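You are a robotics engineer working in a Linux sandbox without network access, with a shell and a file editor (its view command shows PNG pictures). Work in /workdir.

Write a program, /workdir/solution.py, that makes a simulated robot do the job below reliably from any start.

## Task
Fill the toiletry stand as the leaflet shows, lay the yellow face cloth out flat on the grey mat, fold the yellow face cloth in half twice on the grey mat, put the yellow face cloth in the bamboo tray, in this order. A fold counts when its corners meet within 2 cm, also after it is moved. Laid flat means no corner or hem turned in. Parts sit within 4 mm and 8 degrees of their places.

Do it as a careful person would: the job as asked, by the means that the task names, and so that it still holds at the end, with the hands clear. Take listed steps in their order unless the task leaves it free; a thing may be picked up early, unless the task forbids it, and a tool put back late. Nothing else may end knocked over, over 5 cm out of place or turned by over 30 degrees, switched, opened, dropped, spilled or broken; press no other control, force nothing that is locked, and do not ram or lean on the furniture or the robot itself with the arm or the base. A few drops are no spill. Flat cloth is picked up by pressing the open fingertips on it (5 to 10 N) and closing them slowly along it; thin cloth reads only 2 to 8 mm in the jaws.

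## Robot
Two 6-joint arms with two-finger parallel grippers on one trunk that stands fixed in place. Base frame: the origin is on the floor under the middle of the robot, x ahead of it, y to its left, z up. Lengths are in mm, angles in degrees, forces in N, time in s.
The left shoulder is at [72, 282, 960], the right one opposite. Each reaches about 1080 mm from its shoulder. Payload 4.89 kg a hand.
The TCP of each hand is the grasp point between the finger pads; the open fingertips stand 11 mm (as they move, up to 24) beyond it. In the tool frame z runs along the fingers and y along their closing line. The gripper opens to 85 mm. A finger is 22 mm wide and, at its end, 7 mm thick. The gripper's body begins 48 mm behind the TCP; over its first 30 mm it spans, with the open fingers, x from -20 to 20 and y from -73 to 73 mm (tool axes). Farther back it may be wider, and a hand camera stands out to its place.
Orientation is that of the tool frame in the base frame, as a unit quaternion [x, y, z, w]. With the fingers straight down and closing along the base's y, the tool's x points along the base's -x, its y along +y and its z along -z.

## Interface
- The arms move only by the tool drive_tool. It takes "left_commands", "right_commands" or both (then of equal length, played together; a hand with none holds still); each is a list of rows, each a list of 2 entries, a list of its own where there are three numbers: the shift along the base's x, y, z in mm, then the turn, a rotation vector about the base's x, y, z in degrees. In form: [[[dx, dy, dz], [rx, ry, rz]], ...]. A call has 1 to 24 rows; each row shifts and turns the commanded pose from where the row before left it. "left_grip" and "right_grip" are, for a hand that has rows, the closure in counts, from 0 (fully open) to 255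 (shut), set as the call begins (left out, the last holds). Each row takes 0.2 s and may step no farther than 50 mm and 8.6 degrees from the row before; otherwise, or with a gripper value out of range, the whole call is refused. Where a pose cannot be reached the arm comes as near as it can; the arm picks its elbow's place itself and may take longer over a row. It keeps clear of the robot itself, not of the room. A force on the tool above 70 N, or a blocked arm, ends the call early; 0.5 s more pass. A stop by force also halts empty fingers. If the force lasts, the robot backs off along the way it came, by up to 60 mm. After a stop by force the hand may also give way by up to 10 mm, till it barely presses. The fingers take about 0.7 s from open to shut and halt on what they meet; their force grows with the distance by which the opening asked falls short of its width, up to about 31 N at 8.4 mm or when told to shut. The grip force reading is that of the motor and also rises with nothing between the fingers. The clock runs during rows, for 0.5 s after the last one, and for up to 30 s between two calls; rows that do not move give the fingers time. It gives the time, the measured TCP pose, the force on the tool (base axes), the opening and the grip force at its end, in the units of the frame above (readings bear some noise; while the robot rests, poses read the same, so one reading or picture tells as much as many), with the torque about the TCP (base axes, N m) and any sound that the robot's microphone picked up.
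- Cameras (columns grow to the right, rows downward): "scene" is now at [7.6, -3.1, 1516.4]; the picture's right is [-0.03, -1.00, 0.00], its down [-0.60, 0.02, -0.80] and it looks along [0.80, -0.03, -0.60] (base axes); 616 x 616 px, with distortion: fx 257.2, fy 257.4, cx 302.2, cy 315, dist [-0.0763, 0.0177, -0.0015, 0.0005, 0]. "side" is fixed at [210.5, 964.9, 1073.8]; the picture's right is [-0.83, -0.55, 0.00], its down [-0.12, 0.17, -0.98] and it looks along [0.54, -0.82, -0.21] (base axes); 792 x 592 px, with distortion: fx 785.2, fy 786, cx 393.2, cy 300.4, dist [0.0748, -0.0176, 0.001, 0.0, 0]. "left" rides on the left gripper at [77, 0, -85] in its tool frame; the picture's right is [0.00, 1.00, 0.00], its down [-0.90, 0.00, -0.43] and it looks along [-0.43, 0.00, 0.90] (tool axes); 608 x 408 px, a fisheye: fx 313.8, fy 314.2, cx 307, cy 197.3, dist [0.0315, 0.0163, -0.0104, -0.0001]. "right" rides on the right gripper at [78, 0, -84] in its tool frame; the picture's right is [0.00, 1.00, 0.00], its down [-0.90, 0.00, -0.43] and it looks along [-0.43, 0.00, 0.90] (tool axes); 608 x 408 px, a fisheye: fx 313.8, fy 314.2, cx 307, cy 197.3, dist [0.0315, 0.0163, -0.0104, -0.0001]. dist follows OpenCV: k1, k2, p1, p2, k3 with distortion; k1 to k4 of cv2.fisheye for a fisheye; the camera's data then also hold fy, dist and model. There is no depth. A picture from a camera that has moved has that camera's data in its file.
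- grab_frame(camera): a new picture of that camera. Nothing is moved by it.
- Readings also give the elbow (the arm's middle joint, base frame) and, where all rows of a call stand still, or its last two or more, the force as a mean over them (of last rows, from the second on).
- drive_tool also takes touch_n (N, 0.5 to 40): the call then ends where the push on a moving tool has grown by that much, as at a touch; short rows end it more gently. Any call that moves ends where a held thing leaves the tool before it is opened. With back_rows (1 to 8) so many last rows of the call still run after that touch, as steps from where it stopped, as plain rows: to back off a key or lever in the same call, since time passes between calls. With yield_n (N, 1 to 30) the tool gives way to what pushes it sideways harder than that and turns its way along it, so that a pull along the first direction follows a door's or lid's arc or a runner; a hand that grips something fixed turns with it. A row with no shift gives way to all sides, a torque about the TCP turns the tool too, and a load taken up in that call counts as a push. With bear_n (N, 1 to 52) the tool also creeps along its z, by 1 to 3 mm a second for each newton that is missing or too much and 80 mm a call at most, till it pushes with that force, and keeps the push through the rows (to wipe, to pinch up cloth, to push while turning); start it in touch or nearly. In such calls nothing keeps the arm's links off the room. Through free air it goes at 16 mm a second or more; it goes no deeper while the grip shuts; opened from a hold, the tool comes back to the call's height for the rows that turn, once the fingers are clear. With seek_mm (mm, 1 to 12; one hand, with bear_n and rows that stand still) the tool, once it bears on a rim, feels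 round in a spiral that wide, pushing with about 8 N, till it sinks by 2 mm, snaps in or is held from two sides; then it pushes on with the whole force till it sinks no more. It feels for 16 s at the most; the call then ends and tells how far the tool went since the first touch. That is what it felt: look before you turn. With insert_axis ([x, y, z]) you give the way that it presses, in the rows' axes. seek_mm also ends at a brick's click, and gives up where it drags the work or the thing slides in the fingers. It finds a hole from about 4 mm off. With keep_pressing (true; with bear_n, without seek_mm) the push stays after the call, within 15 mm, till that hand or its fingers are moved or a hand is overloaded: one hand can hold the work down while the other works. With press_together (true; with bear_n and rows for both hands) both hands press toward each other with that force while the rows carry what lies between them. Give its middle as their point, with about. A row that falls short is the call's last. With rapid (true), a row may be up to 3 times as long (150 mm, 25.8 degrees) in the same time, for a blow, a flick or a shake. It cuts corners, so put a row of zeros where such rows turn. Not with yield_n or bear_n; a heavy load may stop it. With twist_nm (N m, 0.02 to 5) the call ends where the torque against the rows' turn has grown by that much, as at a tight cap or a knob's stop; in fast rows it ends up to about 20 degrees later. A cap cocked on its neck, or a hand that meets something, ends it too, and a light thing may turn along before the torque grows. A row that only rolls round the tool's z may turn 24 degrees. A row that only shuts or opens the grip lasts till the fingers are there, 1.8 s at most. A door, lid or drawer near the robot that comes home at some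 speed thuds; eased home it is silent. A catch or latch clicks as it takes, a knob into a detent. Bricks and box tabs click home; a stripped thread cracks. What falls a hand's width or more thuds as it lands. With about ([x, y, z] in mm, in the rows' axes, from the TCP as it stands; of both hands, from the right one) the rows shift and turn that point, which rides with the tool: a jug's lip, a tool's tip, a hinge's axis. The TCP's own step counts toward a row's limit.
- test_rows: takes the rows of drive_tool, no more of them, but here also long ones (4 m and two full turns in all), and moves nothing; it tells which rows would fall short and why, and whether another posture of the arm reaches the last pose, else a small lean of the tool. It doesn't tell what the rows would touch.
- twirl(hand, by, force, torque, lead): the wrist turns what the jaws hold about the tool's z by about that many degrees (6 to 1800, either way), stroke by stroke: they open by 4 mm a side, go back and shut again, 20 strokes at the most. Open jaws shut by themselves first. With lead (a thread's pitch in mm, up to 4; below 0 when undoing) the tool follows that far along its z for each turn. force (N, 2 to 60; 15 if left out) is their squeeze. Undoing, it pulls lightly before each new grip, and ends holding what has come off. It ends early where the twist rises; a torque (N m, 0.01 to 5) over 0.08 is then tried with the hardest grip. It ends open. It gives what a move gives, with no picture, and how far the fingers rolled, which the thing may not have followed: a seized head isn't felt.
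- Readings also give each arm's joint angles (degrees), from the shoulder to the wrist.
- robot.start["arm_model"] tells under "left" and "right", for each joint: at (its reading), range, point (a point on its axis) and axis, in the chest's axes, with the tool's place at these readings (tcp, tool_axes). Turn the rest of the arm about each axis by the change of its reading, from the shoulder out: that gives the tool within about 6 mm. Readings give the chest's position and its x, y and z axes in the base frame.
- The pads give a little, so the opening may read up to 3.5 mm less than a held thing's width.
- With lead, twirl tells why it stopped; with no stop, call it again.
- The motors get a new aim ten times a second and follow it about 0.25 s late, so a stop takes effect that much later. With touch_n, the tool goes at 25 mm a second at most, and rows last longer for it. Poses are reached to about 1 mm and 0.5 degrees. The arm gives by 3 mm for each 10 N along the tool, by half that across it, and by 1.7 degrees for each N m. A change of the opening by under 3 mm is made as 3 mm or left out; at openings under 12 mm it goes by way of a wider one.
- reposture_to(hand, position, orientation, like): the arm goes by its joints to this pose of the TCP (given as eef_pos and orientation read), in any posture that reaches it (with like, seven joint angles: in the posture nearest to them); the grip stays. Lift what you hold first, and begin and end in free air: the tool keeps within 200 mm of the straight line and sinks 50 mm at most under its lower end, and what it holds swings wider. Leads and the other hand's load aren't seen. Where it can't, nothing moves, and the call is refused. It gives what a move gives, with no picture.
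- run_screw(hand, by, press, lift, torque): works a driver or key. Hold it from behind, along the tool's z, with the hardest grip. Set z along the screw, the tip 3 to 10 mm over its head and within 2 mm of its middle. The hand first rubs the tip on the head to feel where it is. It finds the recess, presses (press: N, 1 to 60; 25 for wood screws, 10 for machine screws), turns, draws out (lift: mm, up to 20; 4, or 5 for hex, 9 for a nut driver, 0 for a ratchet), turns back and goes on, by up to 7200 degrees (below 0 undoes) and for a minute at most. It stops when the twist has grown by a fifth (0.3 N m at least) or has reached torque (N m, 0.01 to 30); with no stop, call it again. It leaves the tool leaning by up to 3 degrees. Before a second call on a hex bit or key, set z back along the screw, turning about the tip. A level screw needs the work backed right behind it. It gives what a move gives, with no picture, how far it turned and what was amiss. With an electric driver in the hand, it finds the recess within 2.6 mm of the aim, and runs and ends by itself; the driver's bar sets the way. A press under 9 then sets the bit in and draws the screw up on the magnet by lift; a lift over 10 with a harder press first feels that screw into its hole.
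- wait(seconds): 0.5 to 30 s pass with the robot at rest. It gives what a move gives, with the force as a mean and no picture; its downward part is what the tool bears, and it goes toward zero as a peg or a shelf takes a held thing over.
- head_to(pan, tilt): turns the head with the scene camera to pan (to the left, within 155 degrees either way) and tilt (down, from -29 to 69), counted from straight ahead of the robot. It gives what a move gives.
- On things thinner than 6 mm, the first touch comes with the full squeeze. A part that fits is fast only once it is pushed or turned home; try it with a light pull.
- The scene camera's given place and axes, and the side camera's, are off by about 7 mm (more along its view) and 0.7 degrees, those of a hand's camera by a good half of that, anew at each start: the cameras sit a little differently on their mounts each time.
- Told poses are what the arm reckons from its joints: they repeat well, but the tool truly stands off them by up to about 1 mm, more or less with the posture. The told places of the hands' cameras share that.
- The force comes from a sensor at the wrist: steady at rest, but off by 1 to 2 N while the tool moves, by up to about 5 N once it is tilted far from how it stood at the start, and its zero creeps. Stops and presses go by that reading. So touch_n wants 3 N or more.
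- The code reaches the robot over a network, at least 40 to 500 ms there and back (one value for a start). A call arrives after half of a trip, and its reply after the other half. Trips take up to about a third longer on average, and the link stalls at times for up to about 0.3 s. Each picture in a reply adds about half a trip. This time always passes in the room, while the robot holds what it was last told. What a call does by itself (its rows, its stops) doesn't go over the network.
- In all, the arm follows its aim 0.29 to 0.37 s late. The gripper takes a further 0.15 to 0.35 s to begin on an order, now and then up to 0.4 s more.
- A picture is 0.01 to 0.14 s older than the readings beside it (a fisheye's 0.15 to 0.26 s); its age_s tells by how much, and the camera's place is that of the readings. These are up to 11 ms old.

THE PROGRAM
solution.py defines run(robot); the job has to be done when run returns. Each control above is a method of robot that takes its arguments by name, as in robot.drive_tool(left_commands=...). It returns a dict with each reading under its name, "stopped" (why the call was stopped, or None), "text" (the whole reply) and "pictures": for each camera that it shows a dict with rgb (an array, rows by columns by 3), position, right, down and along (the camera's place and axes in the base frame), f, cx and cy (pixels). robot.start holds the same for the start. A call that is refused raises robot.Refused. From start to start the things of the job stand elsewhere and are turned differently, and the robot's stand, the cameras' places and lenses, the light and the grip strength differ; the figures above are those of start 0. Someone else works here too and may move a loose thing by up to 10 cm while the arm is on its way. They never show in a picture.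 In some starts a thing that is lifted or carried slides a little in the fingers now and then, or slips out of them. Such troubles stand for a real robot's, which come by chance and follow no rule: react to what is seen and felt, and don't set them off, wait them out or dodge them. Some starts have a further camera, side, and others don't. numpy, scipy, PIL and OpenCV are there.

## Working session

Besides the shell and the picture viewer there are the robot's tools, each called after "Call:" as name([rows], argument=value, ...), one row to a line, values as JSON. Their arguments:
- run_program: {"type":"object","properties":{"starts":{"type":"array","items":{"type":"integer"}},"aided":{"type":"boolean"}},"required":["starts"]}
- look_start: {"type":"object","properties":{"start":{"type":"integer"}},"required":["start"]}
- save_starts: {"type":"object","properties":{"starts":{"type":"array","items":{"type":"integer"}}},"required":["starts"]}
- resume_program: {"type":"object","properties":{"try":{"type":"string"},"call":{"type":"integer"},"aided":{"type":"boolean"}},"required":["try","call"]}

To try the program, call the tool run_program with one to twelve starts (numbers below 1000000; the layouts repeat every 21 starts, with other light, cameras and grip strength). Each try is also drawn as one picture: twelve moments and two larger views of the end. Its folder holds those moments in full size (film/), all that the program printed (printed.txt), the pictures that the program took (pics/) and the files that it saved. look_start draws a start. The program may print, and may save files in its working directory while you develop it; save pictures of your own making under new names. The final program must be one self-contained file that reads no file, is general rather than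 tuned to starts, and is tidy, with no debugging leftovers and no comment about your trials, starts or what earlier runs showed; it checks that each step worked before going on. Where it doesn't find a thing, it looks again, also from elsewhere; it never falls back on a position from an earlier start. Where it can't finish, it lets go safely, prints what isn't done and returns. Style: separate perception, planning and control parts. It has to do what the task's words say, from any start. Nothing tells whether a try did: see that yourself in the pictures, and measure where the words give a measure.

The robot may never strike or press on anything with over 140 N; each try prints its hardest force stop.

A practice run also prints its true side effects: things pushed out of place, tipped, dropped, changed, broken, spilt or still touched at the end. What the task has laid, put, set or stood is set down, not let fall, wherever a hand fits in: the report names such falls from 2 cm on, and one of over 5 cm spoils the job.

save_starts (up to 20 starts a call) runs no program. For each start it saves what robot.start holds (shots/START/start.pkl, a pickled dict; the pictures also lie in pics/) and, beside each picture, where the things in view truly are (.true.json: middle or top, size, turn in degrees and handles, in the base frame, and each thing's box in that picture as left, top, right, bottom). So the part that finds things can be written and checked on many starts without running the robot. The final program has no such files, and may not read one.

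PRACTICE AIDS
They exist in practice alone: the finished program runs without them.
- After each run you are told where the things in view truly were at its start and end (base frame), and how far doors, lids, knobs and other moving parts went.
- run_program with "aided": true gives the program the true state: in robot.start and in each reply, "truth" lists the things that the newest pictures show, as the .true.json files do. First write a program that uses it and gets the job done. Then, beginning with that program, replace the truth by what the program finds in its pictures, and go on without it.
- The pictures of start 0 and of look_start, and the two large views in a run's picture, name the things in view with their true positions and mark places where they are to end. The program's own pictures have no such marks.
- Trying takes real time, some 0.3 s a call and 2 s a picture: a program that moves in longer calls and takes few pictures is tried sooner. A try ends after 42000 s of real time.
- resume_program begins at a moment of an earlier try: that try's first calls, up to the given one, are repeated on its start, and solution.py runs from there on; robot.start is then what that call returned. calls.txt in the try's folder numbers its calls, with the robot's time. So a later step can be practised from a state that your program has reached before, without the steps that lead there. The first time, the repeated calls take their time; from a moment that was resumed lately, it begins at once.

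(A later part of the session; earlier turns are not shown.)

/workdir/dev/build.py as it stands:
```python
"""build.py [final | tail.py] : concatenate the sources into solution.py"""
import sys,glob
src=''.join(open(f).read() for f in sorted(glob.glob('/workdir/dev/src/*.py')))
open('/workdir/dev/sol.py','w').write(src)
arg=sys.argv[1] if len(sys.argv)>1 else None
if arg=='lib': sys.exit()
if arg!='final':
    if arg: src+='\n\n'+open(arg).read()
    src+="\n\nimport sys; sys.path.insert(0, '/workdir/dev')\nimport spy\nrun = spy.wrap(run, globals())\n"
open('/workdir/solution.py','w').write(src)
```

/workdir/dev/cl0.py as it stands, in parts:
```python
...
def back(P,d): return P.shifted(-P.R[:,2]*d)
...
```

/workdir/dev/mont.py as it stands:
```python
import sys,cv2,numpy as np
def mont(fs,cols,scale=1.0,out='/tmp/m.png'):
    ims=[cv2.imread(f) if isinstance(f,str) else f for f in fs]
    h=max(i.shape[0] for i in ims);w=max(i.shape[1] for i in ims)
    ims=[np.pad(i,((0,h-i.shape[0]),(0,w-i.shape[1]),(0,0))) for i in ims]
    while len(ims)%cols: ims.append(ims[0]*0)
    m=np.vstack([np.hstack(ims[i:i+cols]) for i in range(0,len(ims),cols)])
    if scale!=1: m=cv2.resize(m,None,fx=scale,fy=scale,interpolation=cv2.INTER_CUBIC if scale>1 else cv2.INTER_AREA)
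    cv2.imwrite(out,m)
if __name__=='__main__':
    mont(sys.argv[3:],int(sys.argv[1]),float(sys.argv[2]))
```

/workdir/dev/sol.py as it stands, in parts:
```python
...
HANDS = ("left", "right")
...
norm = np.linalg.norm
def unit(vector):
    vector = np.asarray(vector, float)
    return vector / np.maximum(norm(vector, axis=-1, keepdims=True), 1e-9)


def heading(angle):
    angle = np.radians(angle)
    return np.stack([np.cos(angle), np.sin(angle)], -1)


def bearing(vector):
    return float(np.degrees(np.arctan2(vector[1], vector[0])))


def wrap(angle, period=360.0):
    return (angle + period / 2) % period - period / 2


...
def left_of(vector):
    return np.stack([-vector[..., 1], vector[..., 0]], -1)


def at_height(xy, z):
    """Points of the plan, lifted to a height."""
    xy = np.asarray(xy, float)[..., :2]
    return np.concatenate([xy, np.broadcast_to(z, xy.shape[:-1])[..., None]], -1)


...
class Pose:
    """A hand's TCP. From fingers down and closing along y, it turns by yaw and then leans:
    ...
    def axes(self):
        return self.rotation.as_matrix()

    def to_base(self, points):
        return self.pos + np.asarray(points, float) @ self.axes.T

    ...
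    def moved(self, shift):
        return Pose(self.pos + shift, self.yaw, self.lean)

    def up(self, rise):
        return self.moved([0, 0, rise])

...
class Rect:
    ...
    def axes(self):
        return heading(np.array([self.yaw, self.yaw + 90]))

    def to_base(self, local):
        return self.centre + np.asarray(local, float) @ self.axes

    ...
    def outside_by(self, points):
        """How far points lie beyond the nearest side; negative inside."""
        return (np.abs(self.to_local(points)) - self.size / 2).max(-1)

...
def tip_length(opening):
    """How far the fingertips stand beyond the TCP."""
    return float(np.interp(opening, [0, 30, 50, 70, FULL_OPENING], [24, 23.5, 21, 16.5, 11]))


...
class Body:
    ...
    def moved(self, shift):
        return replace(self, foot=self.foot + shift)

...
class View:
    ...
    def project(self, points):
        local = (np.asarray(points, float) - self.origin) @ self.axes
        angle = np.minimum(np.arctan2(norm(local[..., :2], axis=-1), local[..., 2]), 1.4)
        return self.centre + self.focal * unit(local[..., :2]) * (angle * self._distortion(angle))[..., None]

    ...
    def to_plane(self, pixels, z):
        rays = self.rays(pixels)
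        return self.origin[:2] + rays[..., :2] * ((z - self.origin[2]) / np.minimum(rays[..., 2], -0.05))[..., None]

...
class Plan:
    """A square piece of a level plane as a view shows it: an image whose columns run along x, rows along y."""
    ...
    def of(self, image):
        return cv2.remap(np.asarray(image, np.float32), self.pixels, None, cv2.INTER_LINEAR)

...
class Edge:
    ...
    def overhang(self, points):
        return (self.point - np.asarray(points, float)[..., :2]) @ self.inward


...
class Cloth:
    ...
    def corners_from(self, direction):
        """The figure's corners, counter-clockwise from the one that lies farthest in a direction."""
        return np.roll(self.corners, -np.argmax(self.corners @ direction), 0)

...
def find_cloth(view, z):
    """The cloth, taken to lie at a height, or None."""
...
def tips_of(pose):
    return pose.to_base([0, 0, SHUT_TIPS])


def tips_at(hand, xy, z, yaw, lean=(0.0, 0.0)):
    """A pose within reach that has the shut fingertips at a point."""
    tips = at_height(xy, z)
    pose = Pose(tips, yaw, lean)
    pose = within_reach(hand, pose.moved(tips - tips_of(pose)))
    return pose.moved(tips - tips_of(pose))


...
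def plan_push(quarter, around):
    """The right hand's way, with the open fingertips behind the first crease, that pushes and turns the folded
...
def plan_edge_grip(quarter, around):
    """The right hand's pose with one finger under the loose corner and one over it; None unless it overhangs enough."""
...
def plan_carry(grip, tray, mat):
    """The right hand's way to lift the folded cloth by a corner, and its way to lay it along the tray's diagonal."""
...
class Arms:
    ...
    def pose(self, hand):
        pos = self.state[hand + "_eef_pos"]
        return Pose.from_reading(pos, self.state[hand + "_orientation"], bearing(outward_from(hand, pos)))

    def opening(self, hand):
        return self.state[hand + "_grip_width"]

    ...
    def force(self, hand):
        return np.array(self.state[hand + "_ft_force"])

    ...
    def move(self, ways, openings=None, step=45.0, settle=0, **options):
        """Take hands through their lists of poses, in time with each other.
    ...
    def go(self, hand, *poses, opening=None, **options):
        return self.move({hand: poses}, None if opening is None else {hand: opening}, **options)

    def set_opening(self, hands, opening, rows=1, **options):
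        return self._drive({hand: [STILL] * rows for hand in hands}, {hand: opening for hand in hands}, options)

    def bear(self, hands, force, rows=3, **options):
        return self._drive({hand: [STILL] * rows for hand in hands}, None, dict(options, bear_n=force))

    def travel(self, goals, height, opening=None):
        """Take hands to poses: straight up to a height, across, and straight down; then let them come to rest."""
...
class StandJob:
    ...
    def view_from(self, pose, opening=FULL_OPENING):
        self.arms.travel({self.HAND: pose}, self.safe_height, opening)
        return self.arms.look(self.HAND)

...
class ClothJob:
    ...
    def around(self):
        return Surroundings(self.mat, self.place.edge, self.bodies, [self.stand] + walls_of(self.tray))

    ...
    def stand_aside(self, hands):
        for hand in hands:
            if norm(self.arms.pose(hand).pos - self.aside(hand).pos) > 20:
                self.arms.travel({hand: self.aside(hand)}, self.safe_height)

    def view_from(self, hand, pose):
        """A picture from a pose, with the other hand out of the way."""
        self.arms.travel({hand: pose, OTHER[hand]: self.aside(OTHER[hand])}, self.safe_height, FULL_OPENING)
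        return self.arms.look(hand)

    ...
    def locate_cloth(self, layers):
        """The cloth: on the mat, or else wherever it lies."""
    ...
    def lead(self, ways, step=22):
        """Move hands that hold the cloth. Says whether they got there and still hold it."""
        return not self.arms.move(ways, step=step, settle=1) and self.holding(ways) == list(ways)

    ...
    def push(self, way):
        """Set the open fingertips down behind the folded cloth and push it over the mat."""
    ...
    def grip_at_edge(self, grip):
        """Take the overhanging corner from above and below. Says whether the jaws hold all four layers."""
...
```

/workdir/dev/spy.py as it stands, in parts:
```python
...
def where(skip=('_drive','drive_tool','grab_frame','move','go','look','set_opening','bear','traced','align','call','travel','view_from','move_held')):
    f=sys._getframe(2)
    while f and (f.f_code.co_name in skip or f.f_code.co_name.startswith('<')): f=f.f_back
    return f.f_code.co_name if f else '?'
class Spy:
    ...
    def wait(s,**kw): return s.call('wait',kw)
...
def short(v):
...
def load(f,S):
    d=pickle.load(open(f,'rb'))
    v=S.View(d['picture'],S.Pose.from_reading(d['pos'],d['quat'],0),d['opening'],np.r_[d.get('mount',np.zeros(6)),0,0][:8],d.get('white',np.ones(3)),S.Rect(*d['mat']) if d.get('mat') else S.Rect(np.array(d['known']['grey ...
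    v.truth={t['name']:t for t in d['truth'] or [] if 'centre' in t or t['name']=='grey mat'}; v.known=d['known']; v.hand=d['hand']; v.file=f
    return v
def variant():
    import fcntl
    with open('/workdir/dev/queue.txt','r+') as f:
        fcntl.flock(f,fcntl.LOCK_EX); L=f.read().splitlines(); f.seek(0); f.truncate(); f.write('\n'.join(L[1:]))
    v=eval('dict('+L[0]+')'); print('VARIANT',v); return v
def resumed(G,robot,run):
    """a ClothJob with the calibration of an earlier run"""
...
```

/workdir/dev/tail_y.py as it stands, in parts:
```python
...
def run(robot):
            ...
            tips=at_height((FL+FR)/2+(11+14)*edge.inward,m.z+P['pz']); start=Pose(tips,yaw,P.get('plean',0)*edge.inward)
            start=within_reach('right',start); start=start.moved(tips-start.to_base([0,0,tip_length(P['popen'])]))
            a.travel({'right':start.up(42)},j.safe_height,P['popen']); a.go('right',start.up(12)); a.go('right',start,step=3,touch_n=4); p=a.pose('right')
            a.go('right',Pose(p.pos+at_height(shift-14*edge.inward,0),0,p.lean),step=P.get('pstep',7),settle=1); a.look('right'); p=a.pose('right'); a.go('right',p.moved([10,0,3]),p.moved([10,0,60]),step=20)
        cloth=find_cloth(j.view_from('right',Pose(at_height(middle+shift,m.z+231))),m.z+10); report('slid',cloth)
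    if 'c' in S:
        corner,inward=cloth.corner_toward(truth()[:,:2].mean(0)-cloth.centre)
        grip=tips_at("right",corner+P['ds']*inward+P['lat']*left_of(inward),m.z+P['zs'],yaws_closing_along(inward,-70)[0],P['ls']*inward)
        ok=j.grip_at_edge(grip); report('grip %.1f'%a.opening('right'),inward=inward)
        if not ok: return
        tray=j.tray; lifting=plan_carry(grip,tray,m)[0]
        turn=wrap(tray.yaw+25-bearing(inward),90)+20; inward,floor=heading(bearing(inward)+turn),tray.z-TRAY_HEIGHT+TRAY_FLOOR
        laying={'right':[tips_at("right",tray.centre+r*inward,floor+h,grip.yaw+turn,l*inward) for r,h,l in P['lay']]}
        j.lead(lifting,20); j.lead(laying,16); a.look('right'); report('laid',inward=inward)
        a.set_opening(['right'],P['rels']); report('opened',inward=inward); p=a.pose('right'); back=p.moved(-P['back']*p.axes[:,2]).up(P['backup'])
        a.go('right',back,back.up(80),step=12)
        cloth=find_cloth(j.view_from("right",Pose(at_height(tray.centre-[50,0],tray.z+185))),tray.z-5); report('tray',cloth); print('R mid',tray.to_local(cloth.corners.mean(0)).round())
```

```bash
cd /workdir/dev; cat crop.py; python3 build.py lib; cat > cl.py <<'E'
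"""close-ups, by stage"""
import sys,glob,numpy as np,cv2,pickle
import sol as S,spy
from mont import mont
def items(runs=('052',)):
    out=[]
    for r in runs:
      for f in sorted(glob.glob(f'/workdir/runs/{r}_*/v*_close.pkl')):
        v=spy.load(f,S); c=np.array(v.known['yellow face cloth']['own_corners'])
        m=v.mat
        stage='half' if np.ptp(c[:,:2],axis=0).max()>150 else 'fold2' if m.outside_by(c.mean(0))<0 else 'tray'
        if stage=='half': c=c[np.argsort(np.linalg.norm(c[:,:2]-v.origin[:2],axis=1))[:2]]
        v.c=c[np.argsort(c[:,2])]; v.stage=stage; out.append(v)
    return out
def tile(v,half=45,pitch=.3,marks=True,gain=True):
    z=v.c[:,2].mean(); P=S.Plan(v,v.origin[:2],half,z,pitch)
    im=np.dstack([P.of(v.picture['rgb'][...,i]) for i in (2,1,0)])
    if gain:
        g=im[...,1:].mean(-1); y=P.of(v.yellowness)>.4; hi=np.percentile(g[y],90) if y.any() else 255
        im=np.where(y[...,None],np.clip((g/hi-.55)/.5,0,1)[...,None]*np.array([160,255,255]),im*.6)
    im=im.clip(0,255).astype(np.uint8).copy()
    if marks:
        for p,col in zip(v.c,((255,0,0),(0,160,0),(255,0,255),(0,0,255))):
            q=(v.to_plane(v.project(p),z)-P.corner)/pitch; cv2.circle(im,tuple(int(x) for x in q),3,col,-1)
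    im=np.ascontiguousarray(im[::-1]); cv2.putText(im,v.file[23:-10],(3,14),0,.45,(0,0,255),1); return im
if __name__=='__main__':
    I=[v for v in items() if v.stage==sys.argv[1] and (len(sys.argv)<5 or v.hand==sys.argv[4])][int(sys.argv[2]):int(sys.argv[3])]
    mont([tile(v) for v in I],6,1.0)
E
python3 cl.py half 0 24 left
```

```text
"""crop.py half scale cols file... : plan views round the true corners (bottom one's height), true corners marked"""
import sys,cv2,glob,numpy as np,sol as S,spy
from mont import mont
def planimg(v,c,half,z,pitch):
    p=S.Plan(v,c,half,z,pitch); im=cv2.remap(cv2.cvtColor(v.picture['rgb'],cv2.COLOR_RGB2BGR),p.pixels,None,cv2.INTER_CUBIC)
    return p,im
if __name__=='__main__':
  ims=[]
  for a in sys.argv[4:]:
    for f in sorted(glob.glob('/workdir/runs/'+a)):
        v=spy.load(f,S); C=np.array(v.truth['yellow face cloth']['own_corners']); half=float(sys.argv[1]); k=float(sys.argv[2])
        p,im=planimg(v,(C[:,:2].max(0)+C[:,:2].min(0))/2,half,755,1/k)
        for c in C:
            q=(v.to_plane(v.project(c),755)-p.corner)*k; cv2.circle(im,tuple(q.round().astype(int)),2,(0,0,255),-1)
        cv2.putText(im,f[23:30],(3,15),0,.5,(255,255,255),1); ims.append(im)
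  mont(ims,int(sys.argv[3]),1.)
```

View /tmp/m.png

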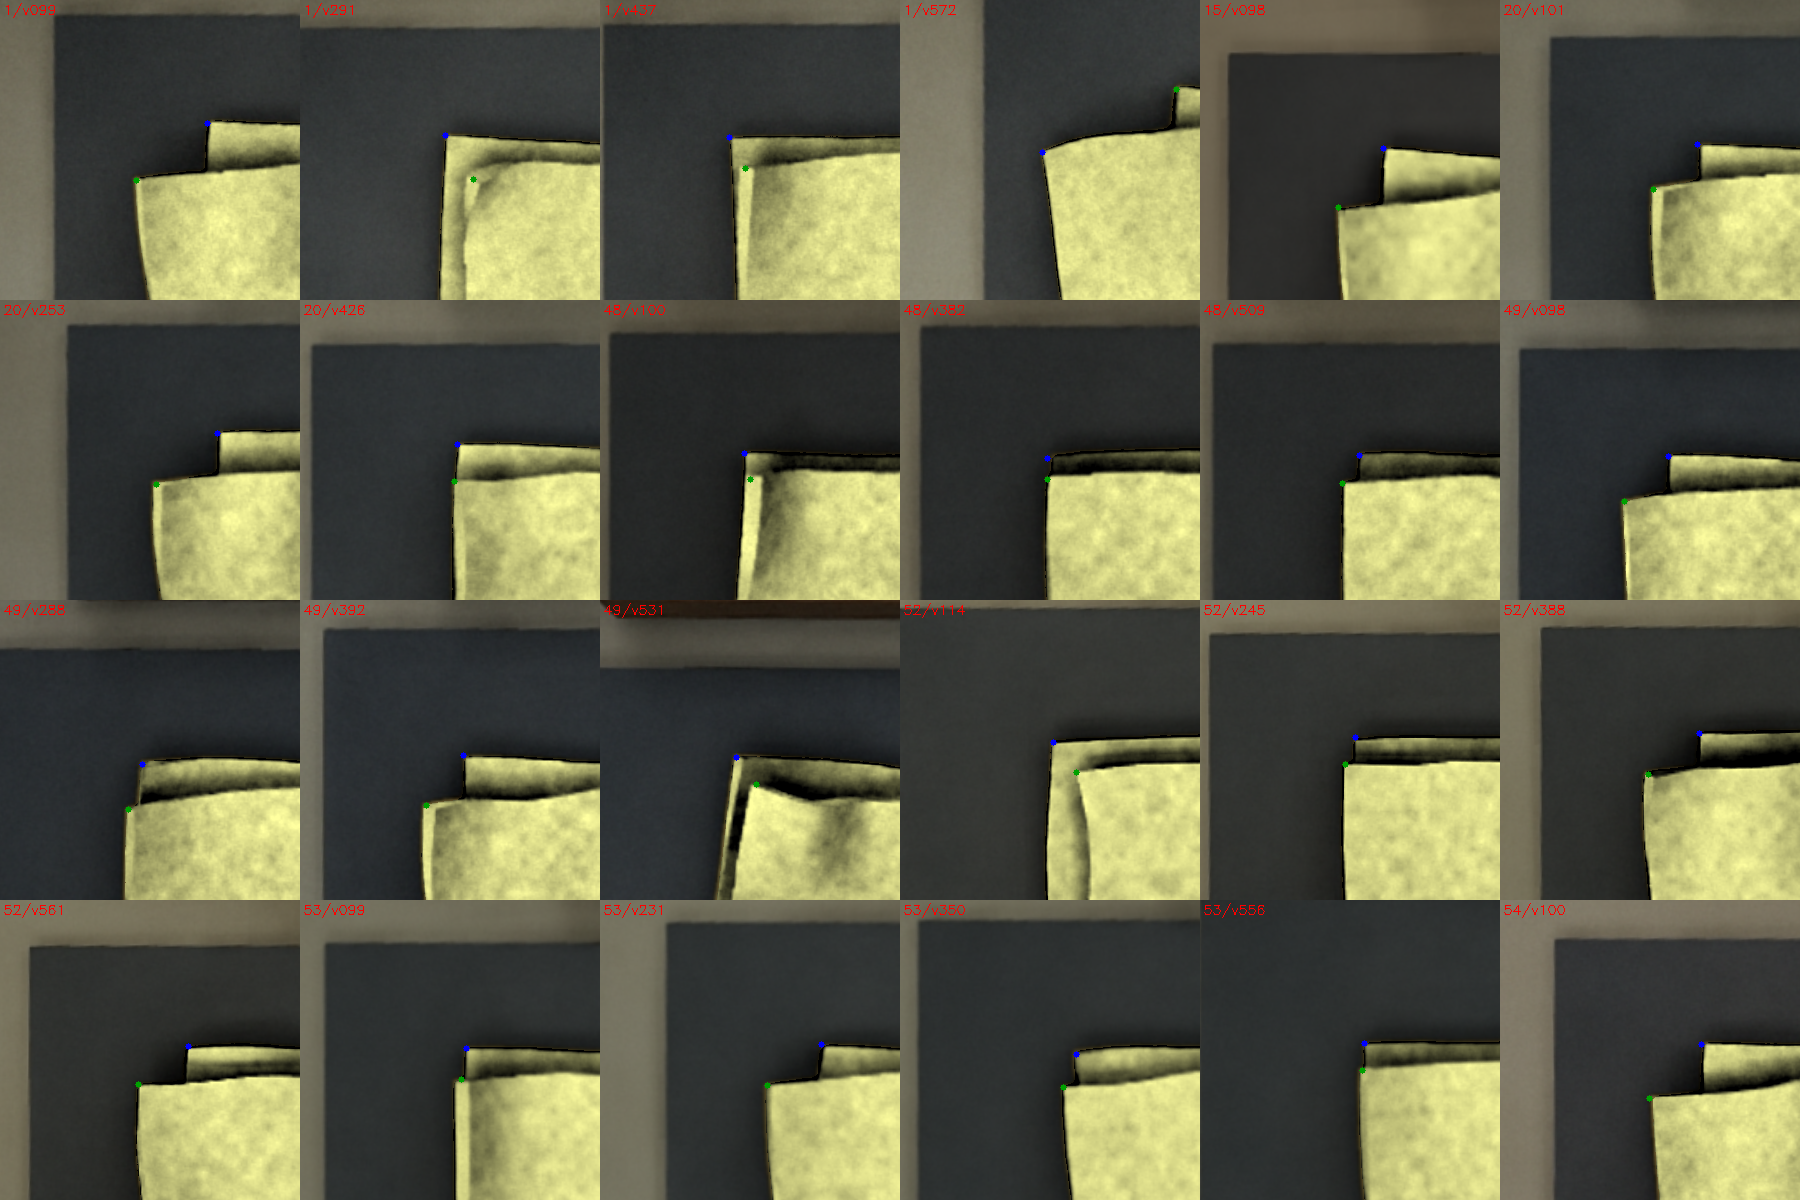

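```bash
cd /workdir/dev; python3 cl.py tray 0 24
```

```text
(no output)
```

View /tmp/m.png

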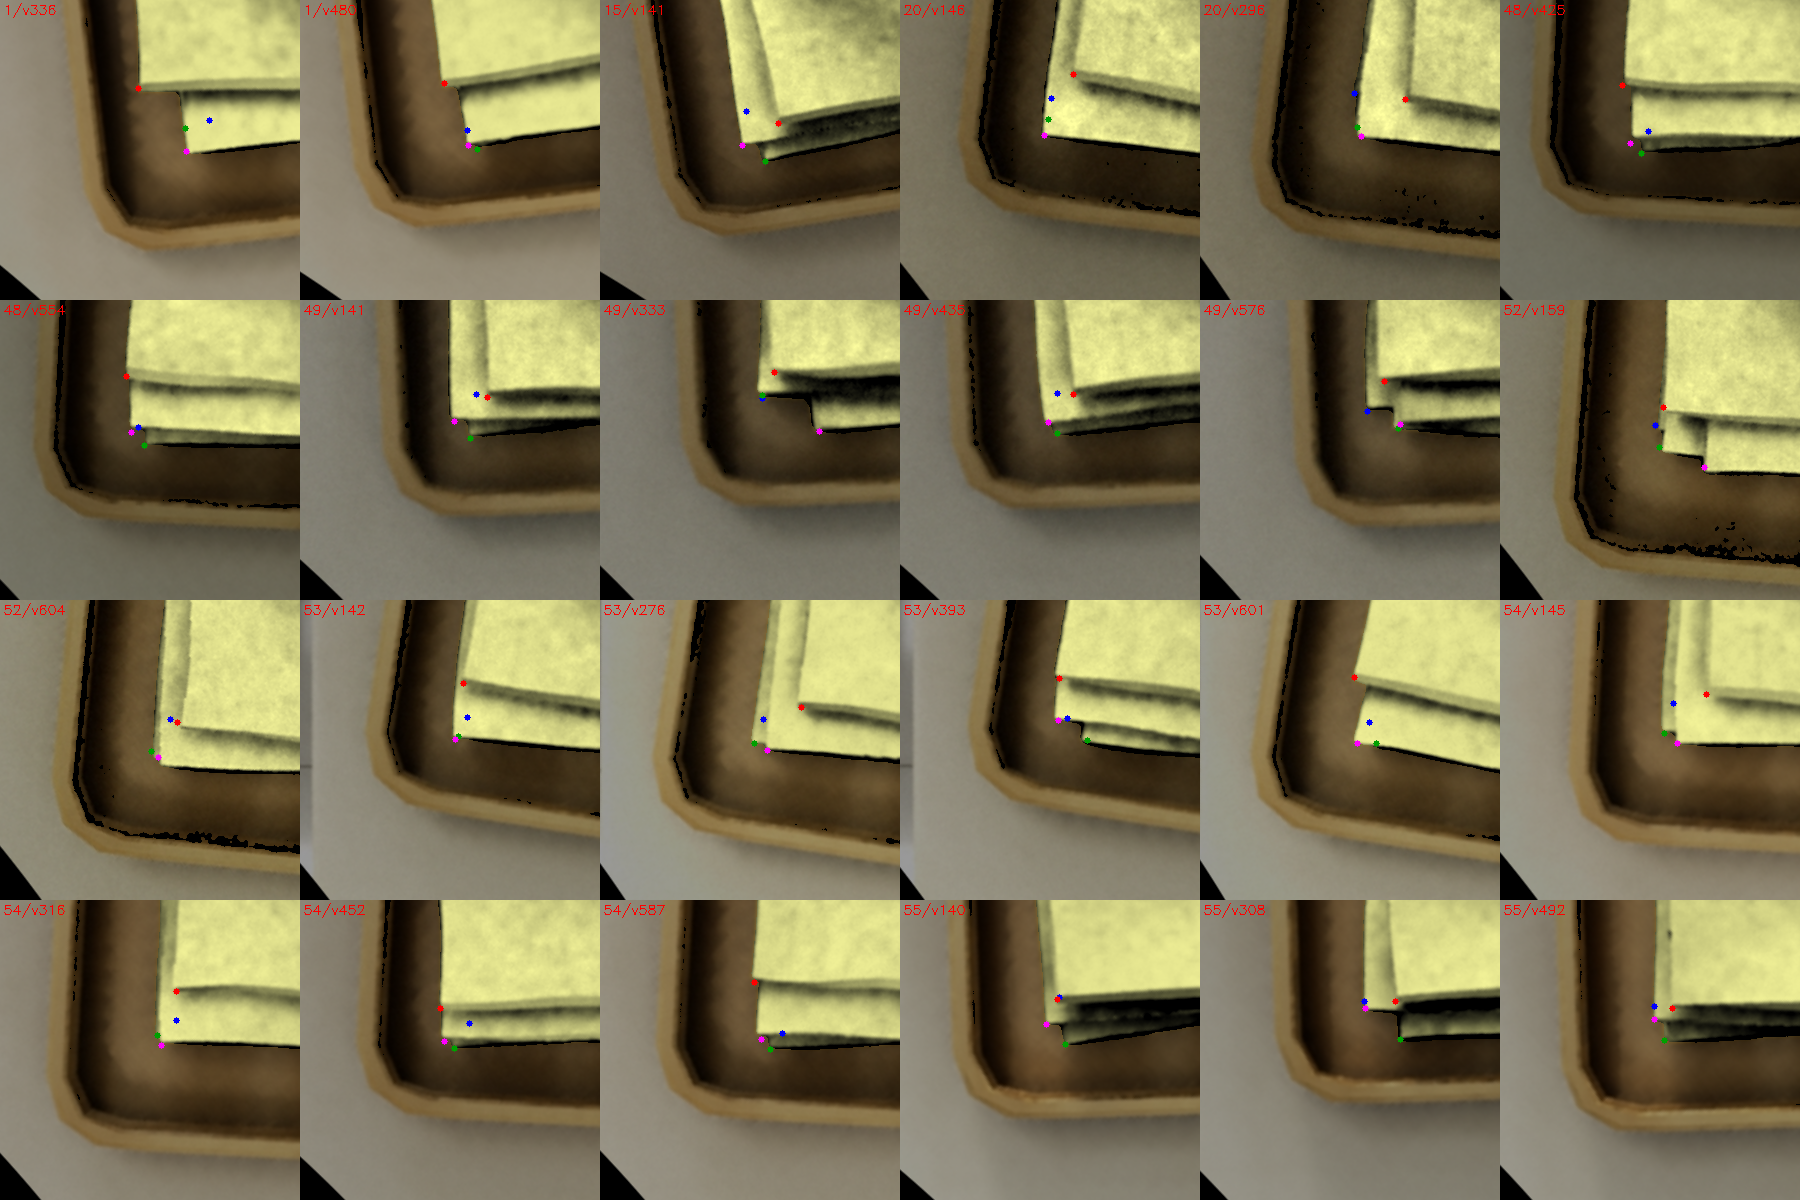

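```bash
cd /workdir/dev; cat > tail_z.py <<'E'
P=dict(run='052_start48',steps='scp',slide='push',plean=0,gap=6,inset=16,dy=60,press=4,rise=0,pat=6,patd=25,patopen=0,pats=3,over=38,ls=60)
ORDER=None
def truth(): return np.array(spy.CUR.truth['yellow face cloth']['own_corners'])
def report(tag,cloth=None,inward=None):
    global ORDER
    c=truth()
    if ORDER is None: ORDER=np.argsort(c[:,2])
    c=c[ORDER]
    if cloth is not None:
        i=norm(cloth.corners-c[:,:2].mean(0),axis=1).argmin(); q=np.roll(cloth.corners,-i,0)
        inward=unit(unit(q[1]-q[0])+unit(q[2]-q[3])+unit(q[3]-q[0])+unit(q[2]-q[1]))
    A=heading(bearing(inward)+np.array([-45,45])); d=c-c[0]; d[:,:2]=d[:,:2]@A.T; D=c[:,None]-c[None]
    print('R %-9s xy %2.0f 3d %2.0f'%(tag,norm(D[...,:2],axis=2).max(),norm(D,axis=2).max()),d[1:].round().astype(int).tolist(),c[0].astype(int).tolist(),'b%.0f'%bearing(inward),'top',int(spy.CUR.truth['yellow face cloth']['top_z']),spy.short(cloth)[6:33] if cloth else '')
    return inward
def run(robot):
    P.update(spy.variant())
    j=spy.resumed(globals(),robot,P['run']); a=j.arms; m=j.mat; S=P['steps']; around=j.around; edge=around.edge
    cloth=j.locate_cloth(4); inward=report('start',cloth); q=cloth.corners_from(-m.axes.sum(0)); middle=q.mean(0)
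    turn=wrap(bearing(edge.inward)-bearing(middle-q[0]))
    if P['slide']=='push':
        way=plan_push(q,around); L=P['plean']; new=[]
        for p in way:
            tips=p.to_base([0,0,11]); n=Pose(tips,p.yaw,L*heading(p.yaw)); n=n.moved(tips-n.to_base([0,0,11])).up(11*np.sin(np.radians(L))).moved(at_height((P['gap']-6)*heading(p.yaw),0)); new.append(n)
        j.push(new); end=way[-1].pos[:2]-90*heading(way[-1].yaw)
    else:
        along=unit(q[2]-q[3]); c=(q[2]+q[3])/2-P['inset']*left_of(along); yaw=bearing(along)+90
        end=middle+(edge.overhang(middle)+norm(middle-q[0])-P['over'])*edge.inward+P['dy']*left_of(edge.inward)
        j.stand_aside(['left']); start=Pose(at_height(c,m.z+11+4),yaw)
        a.travel({'right':start.up(42)},j.safe_height,85); a.go('right',start,step=4,touch_n=P['press']); z=a.pose('right').pos[2]+P['rise']
        way=[Pose(at_height(middle+s*(end-middle)+norm(c-middle)*heading(bearing(c-middle)+s*turn),z),yaw+s*turn) for s in (0,.25,.5,.75,1)]
        a.go('right',*way,step=7,settle=1); print('R F',a.force('right'),z); a.go('right',a.pose('right').up(60),step=20)
    cloth=find_cloth(j.view_from('right',Pose(at_height(end-[0,0],m.z+231))),m.z+10); report('slid',cloth)
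    q=cloth.corners_from(-edge.inward); print('R overhang %.0f'%edge.overhang(q[0]))
    grip=plan_edge_grip(q,around)
    if 'c' not in S or grip is None: return
    inward=unit(q[2]-q[0]); ok=j.grip_at_edge(grip); report('grip %.1f'%a.opening('right'),inward=inward)
    if not ok: return
    tray=j.tray; lifting,laying=plan_carry(grip,tray,m)
    j.lead(lifting,20); j.lead(laying,16)
    a.set_opening(['right'],36); p=a.pose('right'); back=p.moved(-50*p.axes[:,2]); a.go('right',back,back.up(80),step=12)
    look=lambda:find_cloth(j.view_from("right",Pose(at_height(tray.centre-[50,0],tray.z+185))),tray.z-5)
    cloth=look(); inward=report('tray',cloth)
    if 'p' in S:
        a.state=robot.wait(seconds=20); cloth=look(); report('waited',cloth)
        for d in P['patd'] if isinstance(P['patd'],tuple) else [P['patd']]:
            q=cloth.corners_from(-inward); pose=Pose(at_height(q[0]+d*inward,tray.z-20+5+tip_length(P['patopen'])),bearing(inward))
            a.travel({'right':pose.up(45)},j.safe_height,P['patopen']); a.go('right',pose,step=4,touch_n=P['pat']); a.bear(['right'],P['pat'],rows=5*P['pats']); report('pressed',inward=inward)
            a.go('right',a.pose('right').up(40),step=10); cloth=look(); report('pat%d'%d,cloth)
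E
python3 build.py tail_z.py; cat > queue.txt <<'E'
plean=0,steps='s'
plean=22,patd=(25,60,110,160)
slide='drag',patd=(20,),pat=15
slide='drag',dy=0,steps='sc'
E
grep -n '^ *12[0-3]\b' ../runs/052_start48/calls.txt | cut -c1-150
```

```text
120:120 287.3 s grab_frame
121:121 291.7 s drive_tool
122:122 291.9 s grab_frame
123:123 295.9 s drive_tool
```

Call:
resume_program(try="052_start48", call=122, aided=true)

```text
start 48: the program ran to its end; ended at 318 s after 9 calls; force stops 0; side effects: none; picture: runs/053_start48/film.png
truly, at the start (base frame, mm): toiletry stand middle [782.0, 245.0, 751.0], turned -91.0 degrees; footed soap dish middle [877.0, 377.0, 756.0], turned 0.0 degrees; shampoo bottle middle [887.0, 547.0, 782.0], turned 13.0 degrees; shower gel bottle middle [980.0, 262.0, 782.0], turned 54.0 degrees; lotion bottle middle [711.0, 334.0, 782.0], turned -162.0 degrees; tooth mug middle [802.0, 368.0, 777.0], turned -6.0 degrees; round guest soap middle [814.0, 521.0, 750.0], turned -1.0 degrees; yellow face cloth middle [984.0, -329.0, 760.0], its own corners [[1045.0, -236.0, 743.0], [1036.0, -377.0, 743.0], [1005.0, -432.0, 743.0], [865.0, -254.0, 748.0]], 36% lying open; grey mat top [785.0, 0.0, 743.0], turned -90.0 degrees; bamboo tray top [712.0, -332.0, 746.0], turned -93.0 degrees; bamboo tray middle [712.0, -332.0, 753.0], turned -93.0 degrees
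truly, at the end (base frame, mm): toiletry stand middle [782.0, 245.0, 751.0], turned -91.0 degrees; footed soap dish middle [877.0, 377.0, 756.0], turned 0.0 degrees; shampoo bottle middle [887.0, 547.0, 782.0], turned 13.0 degrees; shower gel bottle middle [980.0, 262.0, 782.0], turned 54.0 degrees; lotion bottle middle [711.0, 334.0, 782.0], turned -162.0 degrees; tooth mug middle [802.0, 368.0, 777.0], turned -6.0 degrees; round guest soap middle [814.0, 521.0, 750.0], turned -1.0 degrees; yellow face cloth middle [661.0, -74.0, 761.0], its own corners [[581.0, -109.0, 763.0], [583.0, -128.0, 754.0], [590.0, -129.0, 749.0], [599.0, -124.0, 745.0]], 25% lying open; grey mat top [785.0, 0.0, 743.0], turned -90.0 degrees; bamboo tray top [712.0, -332.0, 746.0], turned -93.0 degrees; bamboo tray middle [712.0, -332.0, 753.0], turned -93.0 degrees
```

Call:
resume_program(try="052_start48", call=122, aided=true)

```text
start 48: the program ran to its end; ended at 446 s after 46 calls; force stops 0; side effects: none; picture: runs/054_start48/film.png
truly, at the start (base frame, mm): toiletry stand middle [782.0, 245.0, 751.0], turned -91.0 degrees; footed soap dish middle [877.0, 377.0, 756.0], turned 0.0 degrees; shampoo bottle middle [887.0, 547.0, 782.0], turned 13.0 degrees; shower gel bottle middle [980.0, 262.0, 782.0], turned 54.0 degrees; lotion bottle middle [711.0, 334.0, 782.0], turned -162.0 degrees; tooth mug middle [802.0, 368.0, 777.0], turned -6.0 degrees; round guest soap middle [814.0, 521.0, 750.0], turned -1.0 degrees; yellow face cloth middle [984.0, -329.0, 760.0], its own corners [[1045.0, -236.0, 743.0], [1036.0, -377.0, 743.0], [1005.0, -432.0, 743.0], [865.0, -254.0, 748.0]], 36% lying open; grey mat top [785.0, 0.0, 743.0], turned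 -90.0 degrees; bamboo tray top [712.0, -332.0, 746.0], turned -93.0 degrees; bamboo tray middle [712.0, -332.0, 753.0], turned -93.0 degrees
truly, at the end (base frame, mm): toiletry stand middle [782.0, 245.0, 751.0], turned -91.0 degrees; footed soap dish middle [877.0, 377.0, 756.0], turned 0.0 degrees; shampoo bottle middle [887.0, 547.0, 782.0], turned 13.0 degrees; shower gel bottle middle [980.0, 262.0, 782.0], turned 54.0 degrees; lotion bottle middle [711.0, 334.0, 782.0], turned -162.0 degrees; tooth mug middle [802.0, 368.0, 777.0], turned -6.0 degrees; round guest soap middle [814.0, 521.0, 750.0], turned -1.0 degrees; yellow face cloth middle [709.0, -330.0, 758.0], its own corners [[637.0, -384.0, 769.0], [638.0, -401.0, 760.0], [639.0, -398.0, 754.0], [642.0, -393.0, 749.0]], 27% lying open; grey mat top [785.0, 0.0, 743.0], turned -90.0 degrees; bamboo tray top [712.0, -332.0, 746.0], turned -93.0 degrees; bamboo tray middle [712.0, -332.0, 753.0], turned -93.0 degrees
```

Call:
resume_program(try="052_start48", call=122, aided=true)

```text
start 48: the program ran to its end; ended at 316 s after 9 calls; force stops 0; side effects: none; picture: runs/055_start48/film.png
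truly, at the start (base frame, mm): toiletry stand middle [782.0, 245.0, 751.0], turned -91.0 degrees; footed soap dish middle [877.0, 377.0, 756.0], turned 0.0 degrees; shampoo bottle middle [887.0, 547.0, 782.0], turned 13.0 degrees; shower gel bottle middle [980.0, 262.0, 782.0], turned 54.0 degrees; lotion bottle middle [711.0, 334.0, 782.0], turned -162.0 degrees; tooth mug middle [802.0, 368.0, 777.0], turned -6.0 degrees; round guest soap middle [814.0, 521.0, 750.0], turned -1.0 degrees; yellow face cloth middle [984.0, -329.0, 760.0], its own corners [[1045.0, -236.0, 743.0], [1036.0, -377.0, 743.0], [1005.0, -432.0, 743.0], [865.0, -254.0, 748.0]], 36% lying open; grey mat top [785.0, 0.0, 743.0], turned -90.0 degrees; bamboo tray top [712.0, -332.0, 746.0], turned -93.0 degrees; bamboo tray middle [712.0, -332.0, 753.0], turned -93.0 degrees
truly, at the end (base frame, mm): toiletry stand middle [782.0, 245.0, 751.0], turned -91.0 degrees; footed soap dish middle [877.0, 377.0, 756.0], turned 0.0 degrees; shampoo bottle middle [887.0, 547.0, 782.0], turned 13.0 degrees; shower gel bottle middle [980.0, 262.0, 782.0], turned 54.0 degrees; lotion bottle middle [711.0, 334.0, 782.0], turned -162.0 degrees; tooth mug middle [802.0, 368.0, 777.0], turned -6.0 degrees; round guest soap middle [814.0, 521.0, 750.0], turned -1.0 degrees; yellow face cloth middle [698.0, -67.0, 755.0], its own corners [[614.0, -107.0, 761.0], [639.0, -144.0, 757.0], [639.0, -142.0, 751.0], [645.0, -135.0, 746.0]], 29% lying open; grey mat top [785.0, 0.0, 743.0], turned -90.0 degrees; bamboo tray top [712.0, -332.0, 746.0], turned -93.0 degrees; bamboo tray middle [712.0, -332.0, 753.0], turned -93.0 degrees
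```

Call:
resume_program(try="052_start48", call=122, aided=true)

```text
start 48: the program ran to its end; ended at 316 s after 9 calls; force stops 0; side effects: none; picture: runs/056_start48/film.png
truly, at the start (base frame, mm): toiletry stand middle [782.0, 245.0, 751.0], turned -91.0 degrees; footed soap dish middle [877.0, 377.0, 756.0], turned 0.0 degrees; shampoo bottle middle [887.0, 547.0, 782.0], turned 13.0 degrees; shower gel bottle middle [980.0, 262.0, 782.0], turned 54.0 degrees; lotion bottle middle [711.0, 334.0, 782.0], turned -162.0 degrees; tooth mug middle [802.0, 368.0, 777.0], turned -6.0 degrees; round guest soap middle [814.0, 521.0, 750.0], turned -1.0 degrees; yellow face cloth middle [984.0, -329.0, 760.0], its own corners [[1045.0, -236.0, 743.0], [1036.0, -377.0, 743.0], [1005.0, -432.0, 743.0], [865.0, -254.0, 748.0]], 36% lying open; grey mat top [785.0, 0.0, 743.0], turned -90.0 degrees; bamboo tray top [712.0, -332.0, 746.0], turned -93.0 degrees; bamboo tray middle [712.0, -332.0, 753.0], turned -93.0 degrees
truly, at the end (base frame, mm): toiletry stand middle [782.0, 245.0, 751.0], turned -91.0 degrees; footed soap dish middle [877.0, 377.0, 756.0], turned 0.0 degrees; shampoo bottle middle [887.0, 547.0, 782.0], turned 13.0 degrees; shower gel bottle middle [980.0, 262.0, 782.0], turned 54.0 degrees; lotion bottle middle [711.0, 334.0, 782.0], turned -162.0 degrees; tooth mug middle [802.0, 368.0, 777.0], turned -6.0 degrees; round guest soap middle [814.0, 521.0, 750.0], turned -1.0 degrees; yellow face cloth middle [682.0, -92.0, 755.0], its own corners [[599.0, -118.0, 766.0], [598.0, -138.0, 757.0], [599.0, -136.0, 751.0], [608.0, -132.0, 746.0]], 26% lying open; grey mat top [785.0, 0.0, 743.0], turned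 -90.0 degrees; bamboo tray top [712.0, -332.0, 746.0], turned -93.0 degrees; bamboo tray middle [712.0, -332.0, 753.0], turned -93.0 degrees
```

```bash
cd /workdir/runs; for d in $(ls -d 05[3-9]_*); do echo $d; grep -E '^R |VARIANT|Error' $d/log.txt; done
```

```text
053_start48
VARIANT {'plean': 0, 'steps': 's'}
R start     xy 15 3d 23 [[-7, -7, 5], [-4, -11, 10], [-5, 4, 22]] [660, -146, 746] b47 top 781 [142.1 150.4] b5.1 w3.5 who
R slid      xy 23 3d 30 [[-7, -7, 4], [-14, -9, 9], [-22, 9, 18]] [599, -124, 745] b28 top 800 [140.2 143.1] b7.9 w12.6 wh
R overhang 3
054_start48
VARIANT {'plean': 22, 'patd': (25, 60, 110, 160)}
R start     xy 15 3d 23 [[-7, -7, 5], [-4, -11, 10], [-5, 4, 22]] [660, -146, 746] b47 top 781 [141.7 150.4] b5.8 w4.2 who
R slid      xy 15 3d 29 [[-8, -7, 5], [-7, -11, 10], [-10, 4, 27]] [555, -66, 732] b9 top 781 [139.6 146.9] b4.2 w4.0 who
R overhang 39
R grip 10.9 xy 28 3d 33 [[-7, -6, 6], [-20, -20, 17], [-20, -4, 20]] [571, -63, 750] b11 top 780 
R tray      xy 17 3d 23 [[-2, -5, 5], [-3, -8, 11], [-5, 9, 21]] [641, -393, 749] b44 top 782 [144.1 147.2] b7.3 w6.7 who
R waited    xy 17 3d 23 [[-2, -5, 5], [-3, -8, 11], [-5, 9, 21]] [641, -393, 749] b44 top 782 [144.1 146.9] b7.3 w6.3 who
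R pressed   xy 15 3d 16 [[-3, -6, 3], [-4, -8, 8], [-5, 7, 12]] [642, -392, 748] b44 top 782 
R pat25     xy 17 3d 22 [[-2, -5, 5], [-3, -8, 11], [-5, 9, 20]] [641, -393, 749] b44 top 782 [144.1 147.6] b7.2 w5.4 who
R pressed   xy 16 3d 25 [[-2, -5, 5], [-3, -7, 11], [-2, 9, 23]] [641, -393, 749] b44 top 782 
R pat60     xy 17 3d 22 [[-2, -5, 5], [-3, -8, 11], [-5, 9, 20]] [641, -393, 749] b44 top 782 [144.2 147.6] b7.6 w5.9 who
R pressed   xy 17 3d 22 [[-3, -5, 5], [-4, -8, 11], [-5, 9, 20]] [642, -393, 749] b44 top 782 
R pat110    xy 17 3d 22 [[-3, -5, 5], [-4, -8, 11], [-5, 9, 20]] [642, -393, 749] b44 top 782 [144.7 148.4] b7.5 w5.9 who
R pressed   xy 17 3d 22 [[-3, -5, 5], [-3, -8, 11], [-5, 9, 20]] [642, -393, 749] b44 top 783 
R pat160    xy 17 3d 22 [[-3, -5, 5], [-4, -8, 11], [-5, 9, 20]] [642, -393, 749] b44 top 781 [144.5 146.4] b6.8 w6.2 who
055_start48
VARIANT {'slide': 'drag', 'patd': (20,), 'pat': 15}
R start     xy 15 3d 23 [[-7, -7, 5], [-4, -11, 10], [-5, 4, 22]] [660, -146, 746] b47 top 781 [142.  150.5] b5.6 w3.8 who
R F [1.7 0.  1.3] 768.8
R slid      xy 45 3d 45 [[-6, -7, 5], [-6, -9, 11], [-31, 28, 15]] [645, -135, 746] b44 top 788 [137.5 134. ] b2.7 w20.6 wh
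R overhang -52
056_start48
VARIANT {'slide': 'drag', 'dy': 0, 'steps': 'sc'}
R start     xy 15 3d 23 [[-7, -7, 5], [-4, -11, 10], [-5, 4, 22]] [660, -146, 746] b47 top 781 [141.7 150.4] b5.8 w4.2 who
R F [2.4 1.  2. ] 768.6
R slid      xy 20 3d 26 [[-7, -7, 5], [-8, -9, 11], [-13, 10, 20]] [608, -132, 746] b27 top 780 [134.3 145.2] b5.3 w17.4 wh
R overhang -16
```

```bash
cd /workdir/dev; grep -E '^\[(8[5-9]|9[0-6])\]|      C' ../runs/052_start20/log.txt | awk '/^\[85/{p=1} p{print} /^\[96/{exit}' | cut -c1-200; cat > tail_r.py <<'E'
P=dict(run='052_start20',down=0,open=25,way=((15,25),(30,120)),film=0,pre=0,dx=0,step=20,lean=None,wide=None)
def truth(): return np.array(spy.CUR.truth['yellow face cloth']['own_corners'])
def run(robot):
    P.update(spy.variant())
    j=spy.resumed(globals(),robot,P['run']); a=j.arms; m=j.mat; a.look('left'); c=truth()
    i=np.argsort(-c[:,1]); i=[k[np.argsort(c[k,0])] for k in (i[:2],i[2:])]
    def report(tag):
        if P['film']: a.look('left')
        c=truth(); print('R %-7s'%tag,[((c[k[1]]-c[k[0]]).astype(int).tolist(),int(c[k[0]][0])) for k in i])
    report('start')
    if P['down'] or P['dx'] or P['lean'] is not None:
        ways={}
        for h in HANDS:
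            p=a.pose(h); t=tips_of(p)+[P['dx'],0,-P['down']]; ways[h]=[tips_at(h,t[:2],t[2],p.yaw,p.lean if P['lean'] is None else (P['lean'],0))]
        a.move(ways,step=10,settle=1); report('moved')
    a.set_opening(HANDS,P['open']); report('open')
    p={h:a.pose(h) for h in HANDS}
    W=[{h:[p[h].moved([-b,0,u])] for h in HANDS} for b,u in P['way']]
    if P['film']:
        for w in W: a.move(w,step=P['step']); report('out')
    else: a.move({h:[w[h][0] for w in W] for h in HANDS},step=P['step'])
    j.locate_cloth(2); report('END')
E
python3 build.py tail_r.py; cat > queue.txt <<'E'
film=1,way=((5,8),(10,16),(15,25),(19,50),(30,120))
way=((15,25),(30,120))
way=((0,25),(0,120))
way=((-10,25),(-10,120))
open=14
down=4
E
```

```text
[85] pinch t=207 L[908.1  29.1 820.7] y90 l[  0 -10] F[0 0 1] w42.0 g0 R[ 907.3 -226.2  820.1] y90 l[0 0] F[0 0 1] w42.3 g0
[86] look left pinch
[87] pinch t=210 L[906.8  30.  774.3] y90 l[  1 -10] F[0 0 0] w42.0 g0 R[ 908.5 -226.   775.3] y90 l[0 0] F[0 0 0] w42.3 g0 touch_n=7.0
[88] pinch t=212 L[906.9  29.6 770. ] y90 l[  0 -10] F[-1  2  6] w42.0 g0 R[ 908.4 -226.3  768.9] y90 l[0 0] F[0 0 4] w42.3 g0 bear_n=7.0
[89] pinch t=213 L[907.   29.6 769.9] y90 l[  0 -10] F[0 2 6] w42.0 g1 R[ 908.6 -226.1  768.2] y90 l[0 0] F[-1  0  7] w42.8 g1 bear_n=7.0
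[90] pinch t=216 L[905.5  28.4 771.6] y90 l[  0 -10] F[-4 -1  8] w13.6 g3 R[ 907.9 -225.7  770.4] y90 l[0 0] F[-2  0  6] w14.8 g1 bear_n=7.0
      C [[656, 44, 746], [911, 40, 745], [914, -241, 745], [657, -245, 746]] 0.94 762
[91] pinch t=222 L[907.   29.1 771.3] y90 l[  0 -10] F[-1  1  6] w4.1 g43 R[ 909.  -225.9  770.6] y90 l[0 0] F[0 0 7] w7.1 g7
      C [[658, 45, 746], [908, 40, 745], [911, -241, 745], [661, -244, 746]] 0.94 765
[92] pinch t=224 L[906.8  29.2 781. ] y90 l[  0 -10] F[0 0 0] w4.1 g43 R[ 908.4 -225.8  780.7] y90 l[0 0] F[-1  0  0] w4.1 g42
      C [[658, 45, 746], [908, 40, 754], [909, -240, 755], [661, -244, 746]] 0.93 774
[93] lead t=229 L[685.6  19.9 782.5] y90 l[31  0] F[ 1 -1 13] w4.1 g42 R[ 679.4 -239.9  776.3] y90 l[30  2] F[0 0 1] w4.1 g43
      C [[658, 45, 746], [698, 35, 762], [692, -254, 755], [661, -244, 746]] 0.49 777
[94] fold t=232 L[685.5  19.3 784.9] y90 l[31  0] F[-1  0  0] w24.8 g0 R[ 679.9 -239.9  775.6] y90 l[30  2] F[ 1 -2  2] w24.8 g0
      C [[658, 45, 746], [698, 22, 782], [665, -245, 784], [656, -243, 746]] 0.51 789
[95] fold t=233 L[679.4  20.5 784.1] y90 l[30  1] F[-1  0 -1] w24.8 g0 R[ 674.3 -240.5  783.9] y90 l[30  2] F[ 0 -2  0] w25.2 g0
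      C [[658, 45, 746], [692, 23, 782], [664, -242, 787], [655, -242, 746]] 0.51 787
[96] release t=235 L[679.1  20.5 784.3] y90 l[30  1] F[-2  0 -1] w46.1 g0 R[ 674.4 -240.6  784. ] y90 l[30  2] F[ 0 -2  0] w46.1 g0
```

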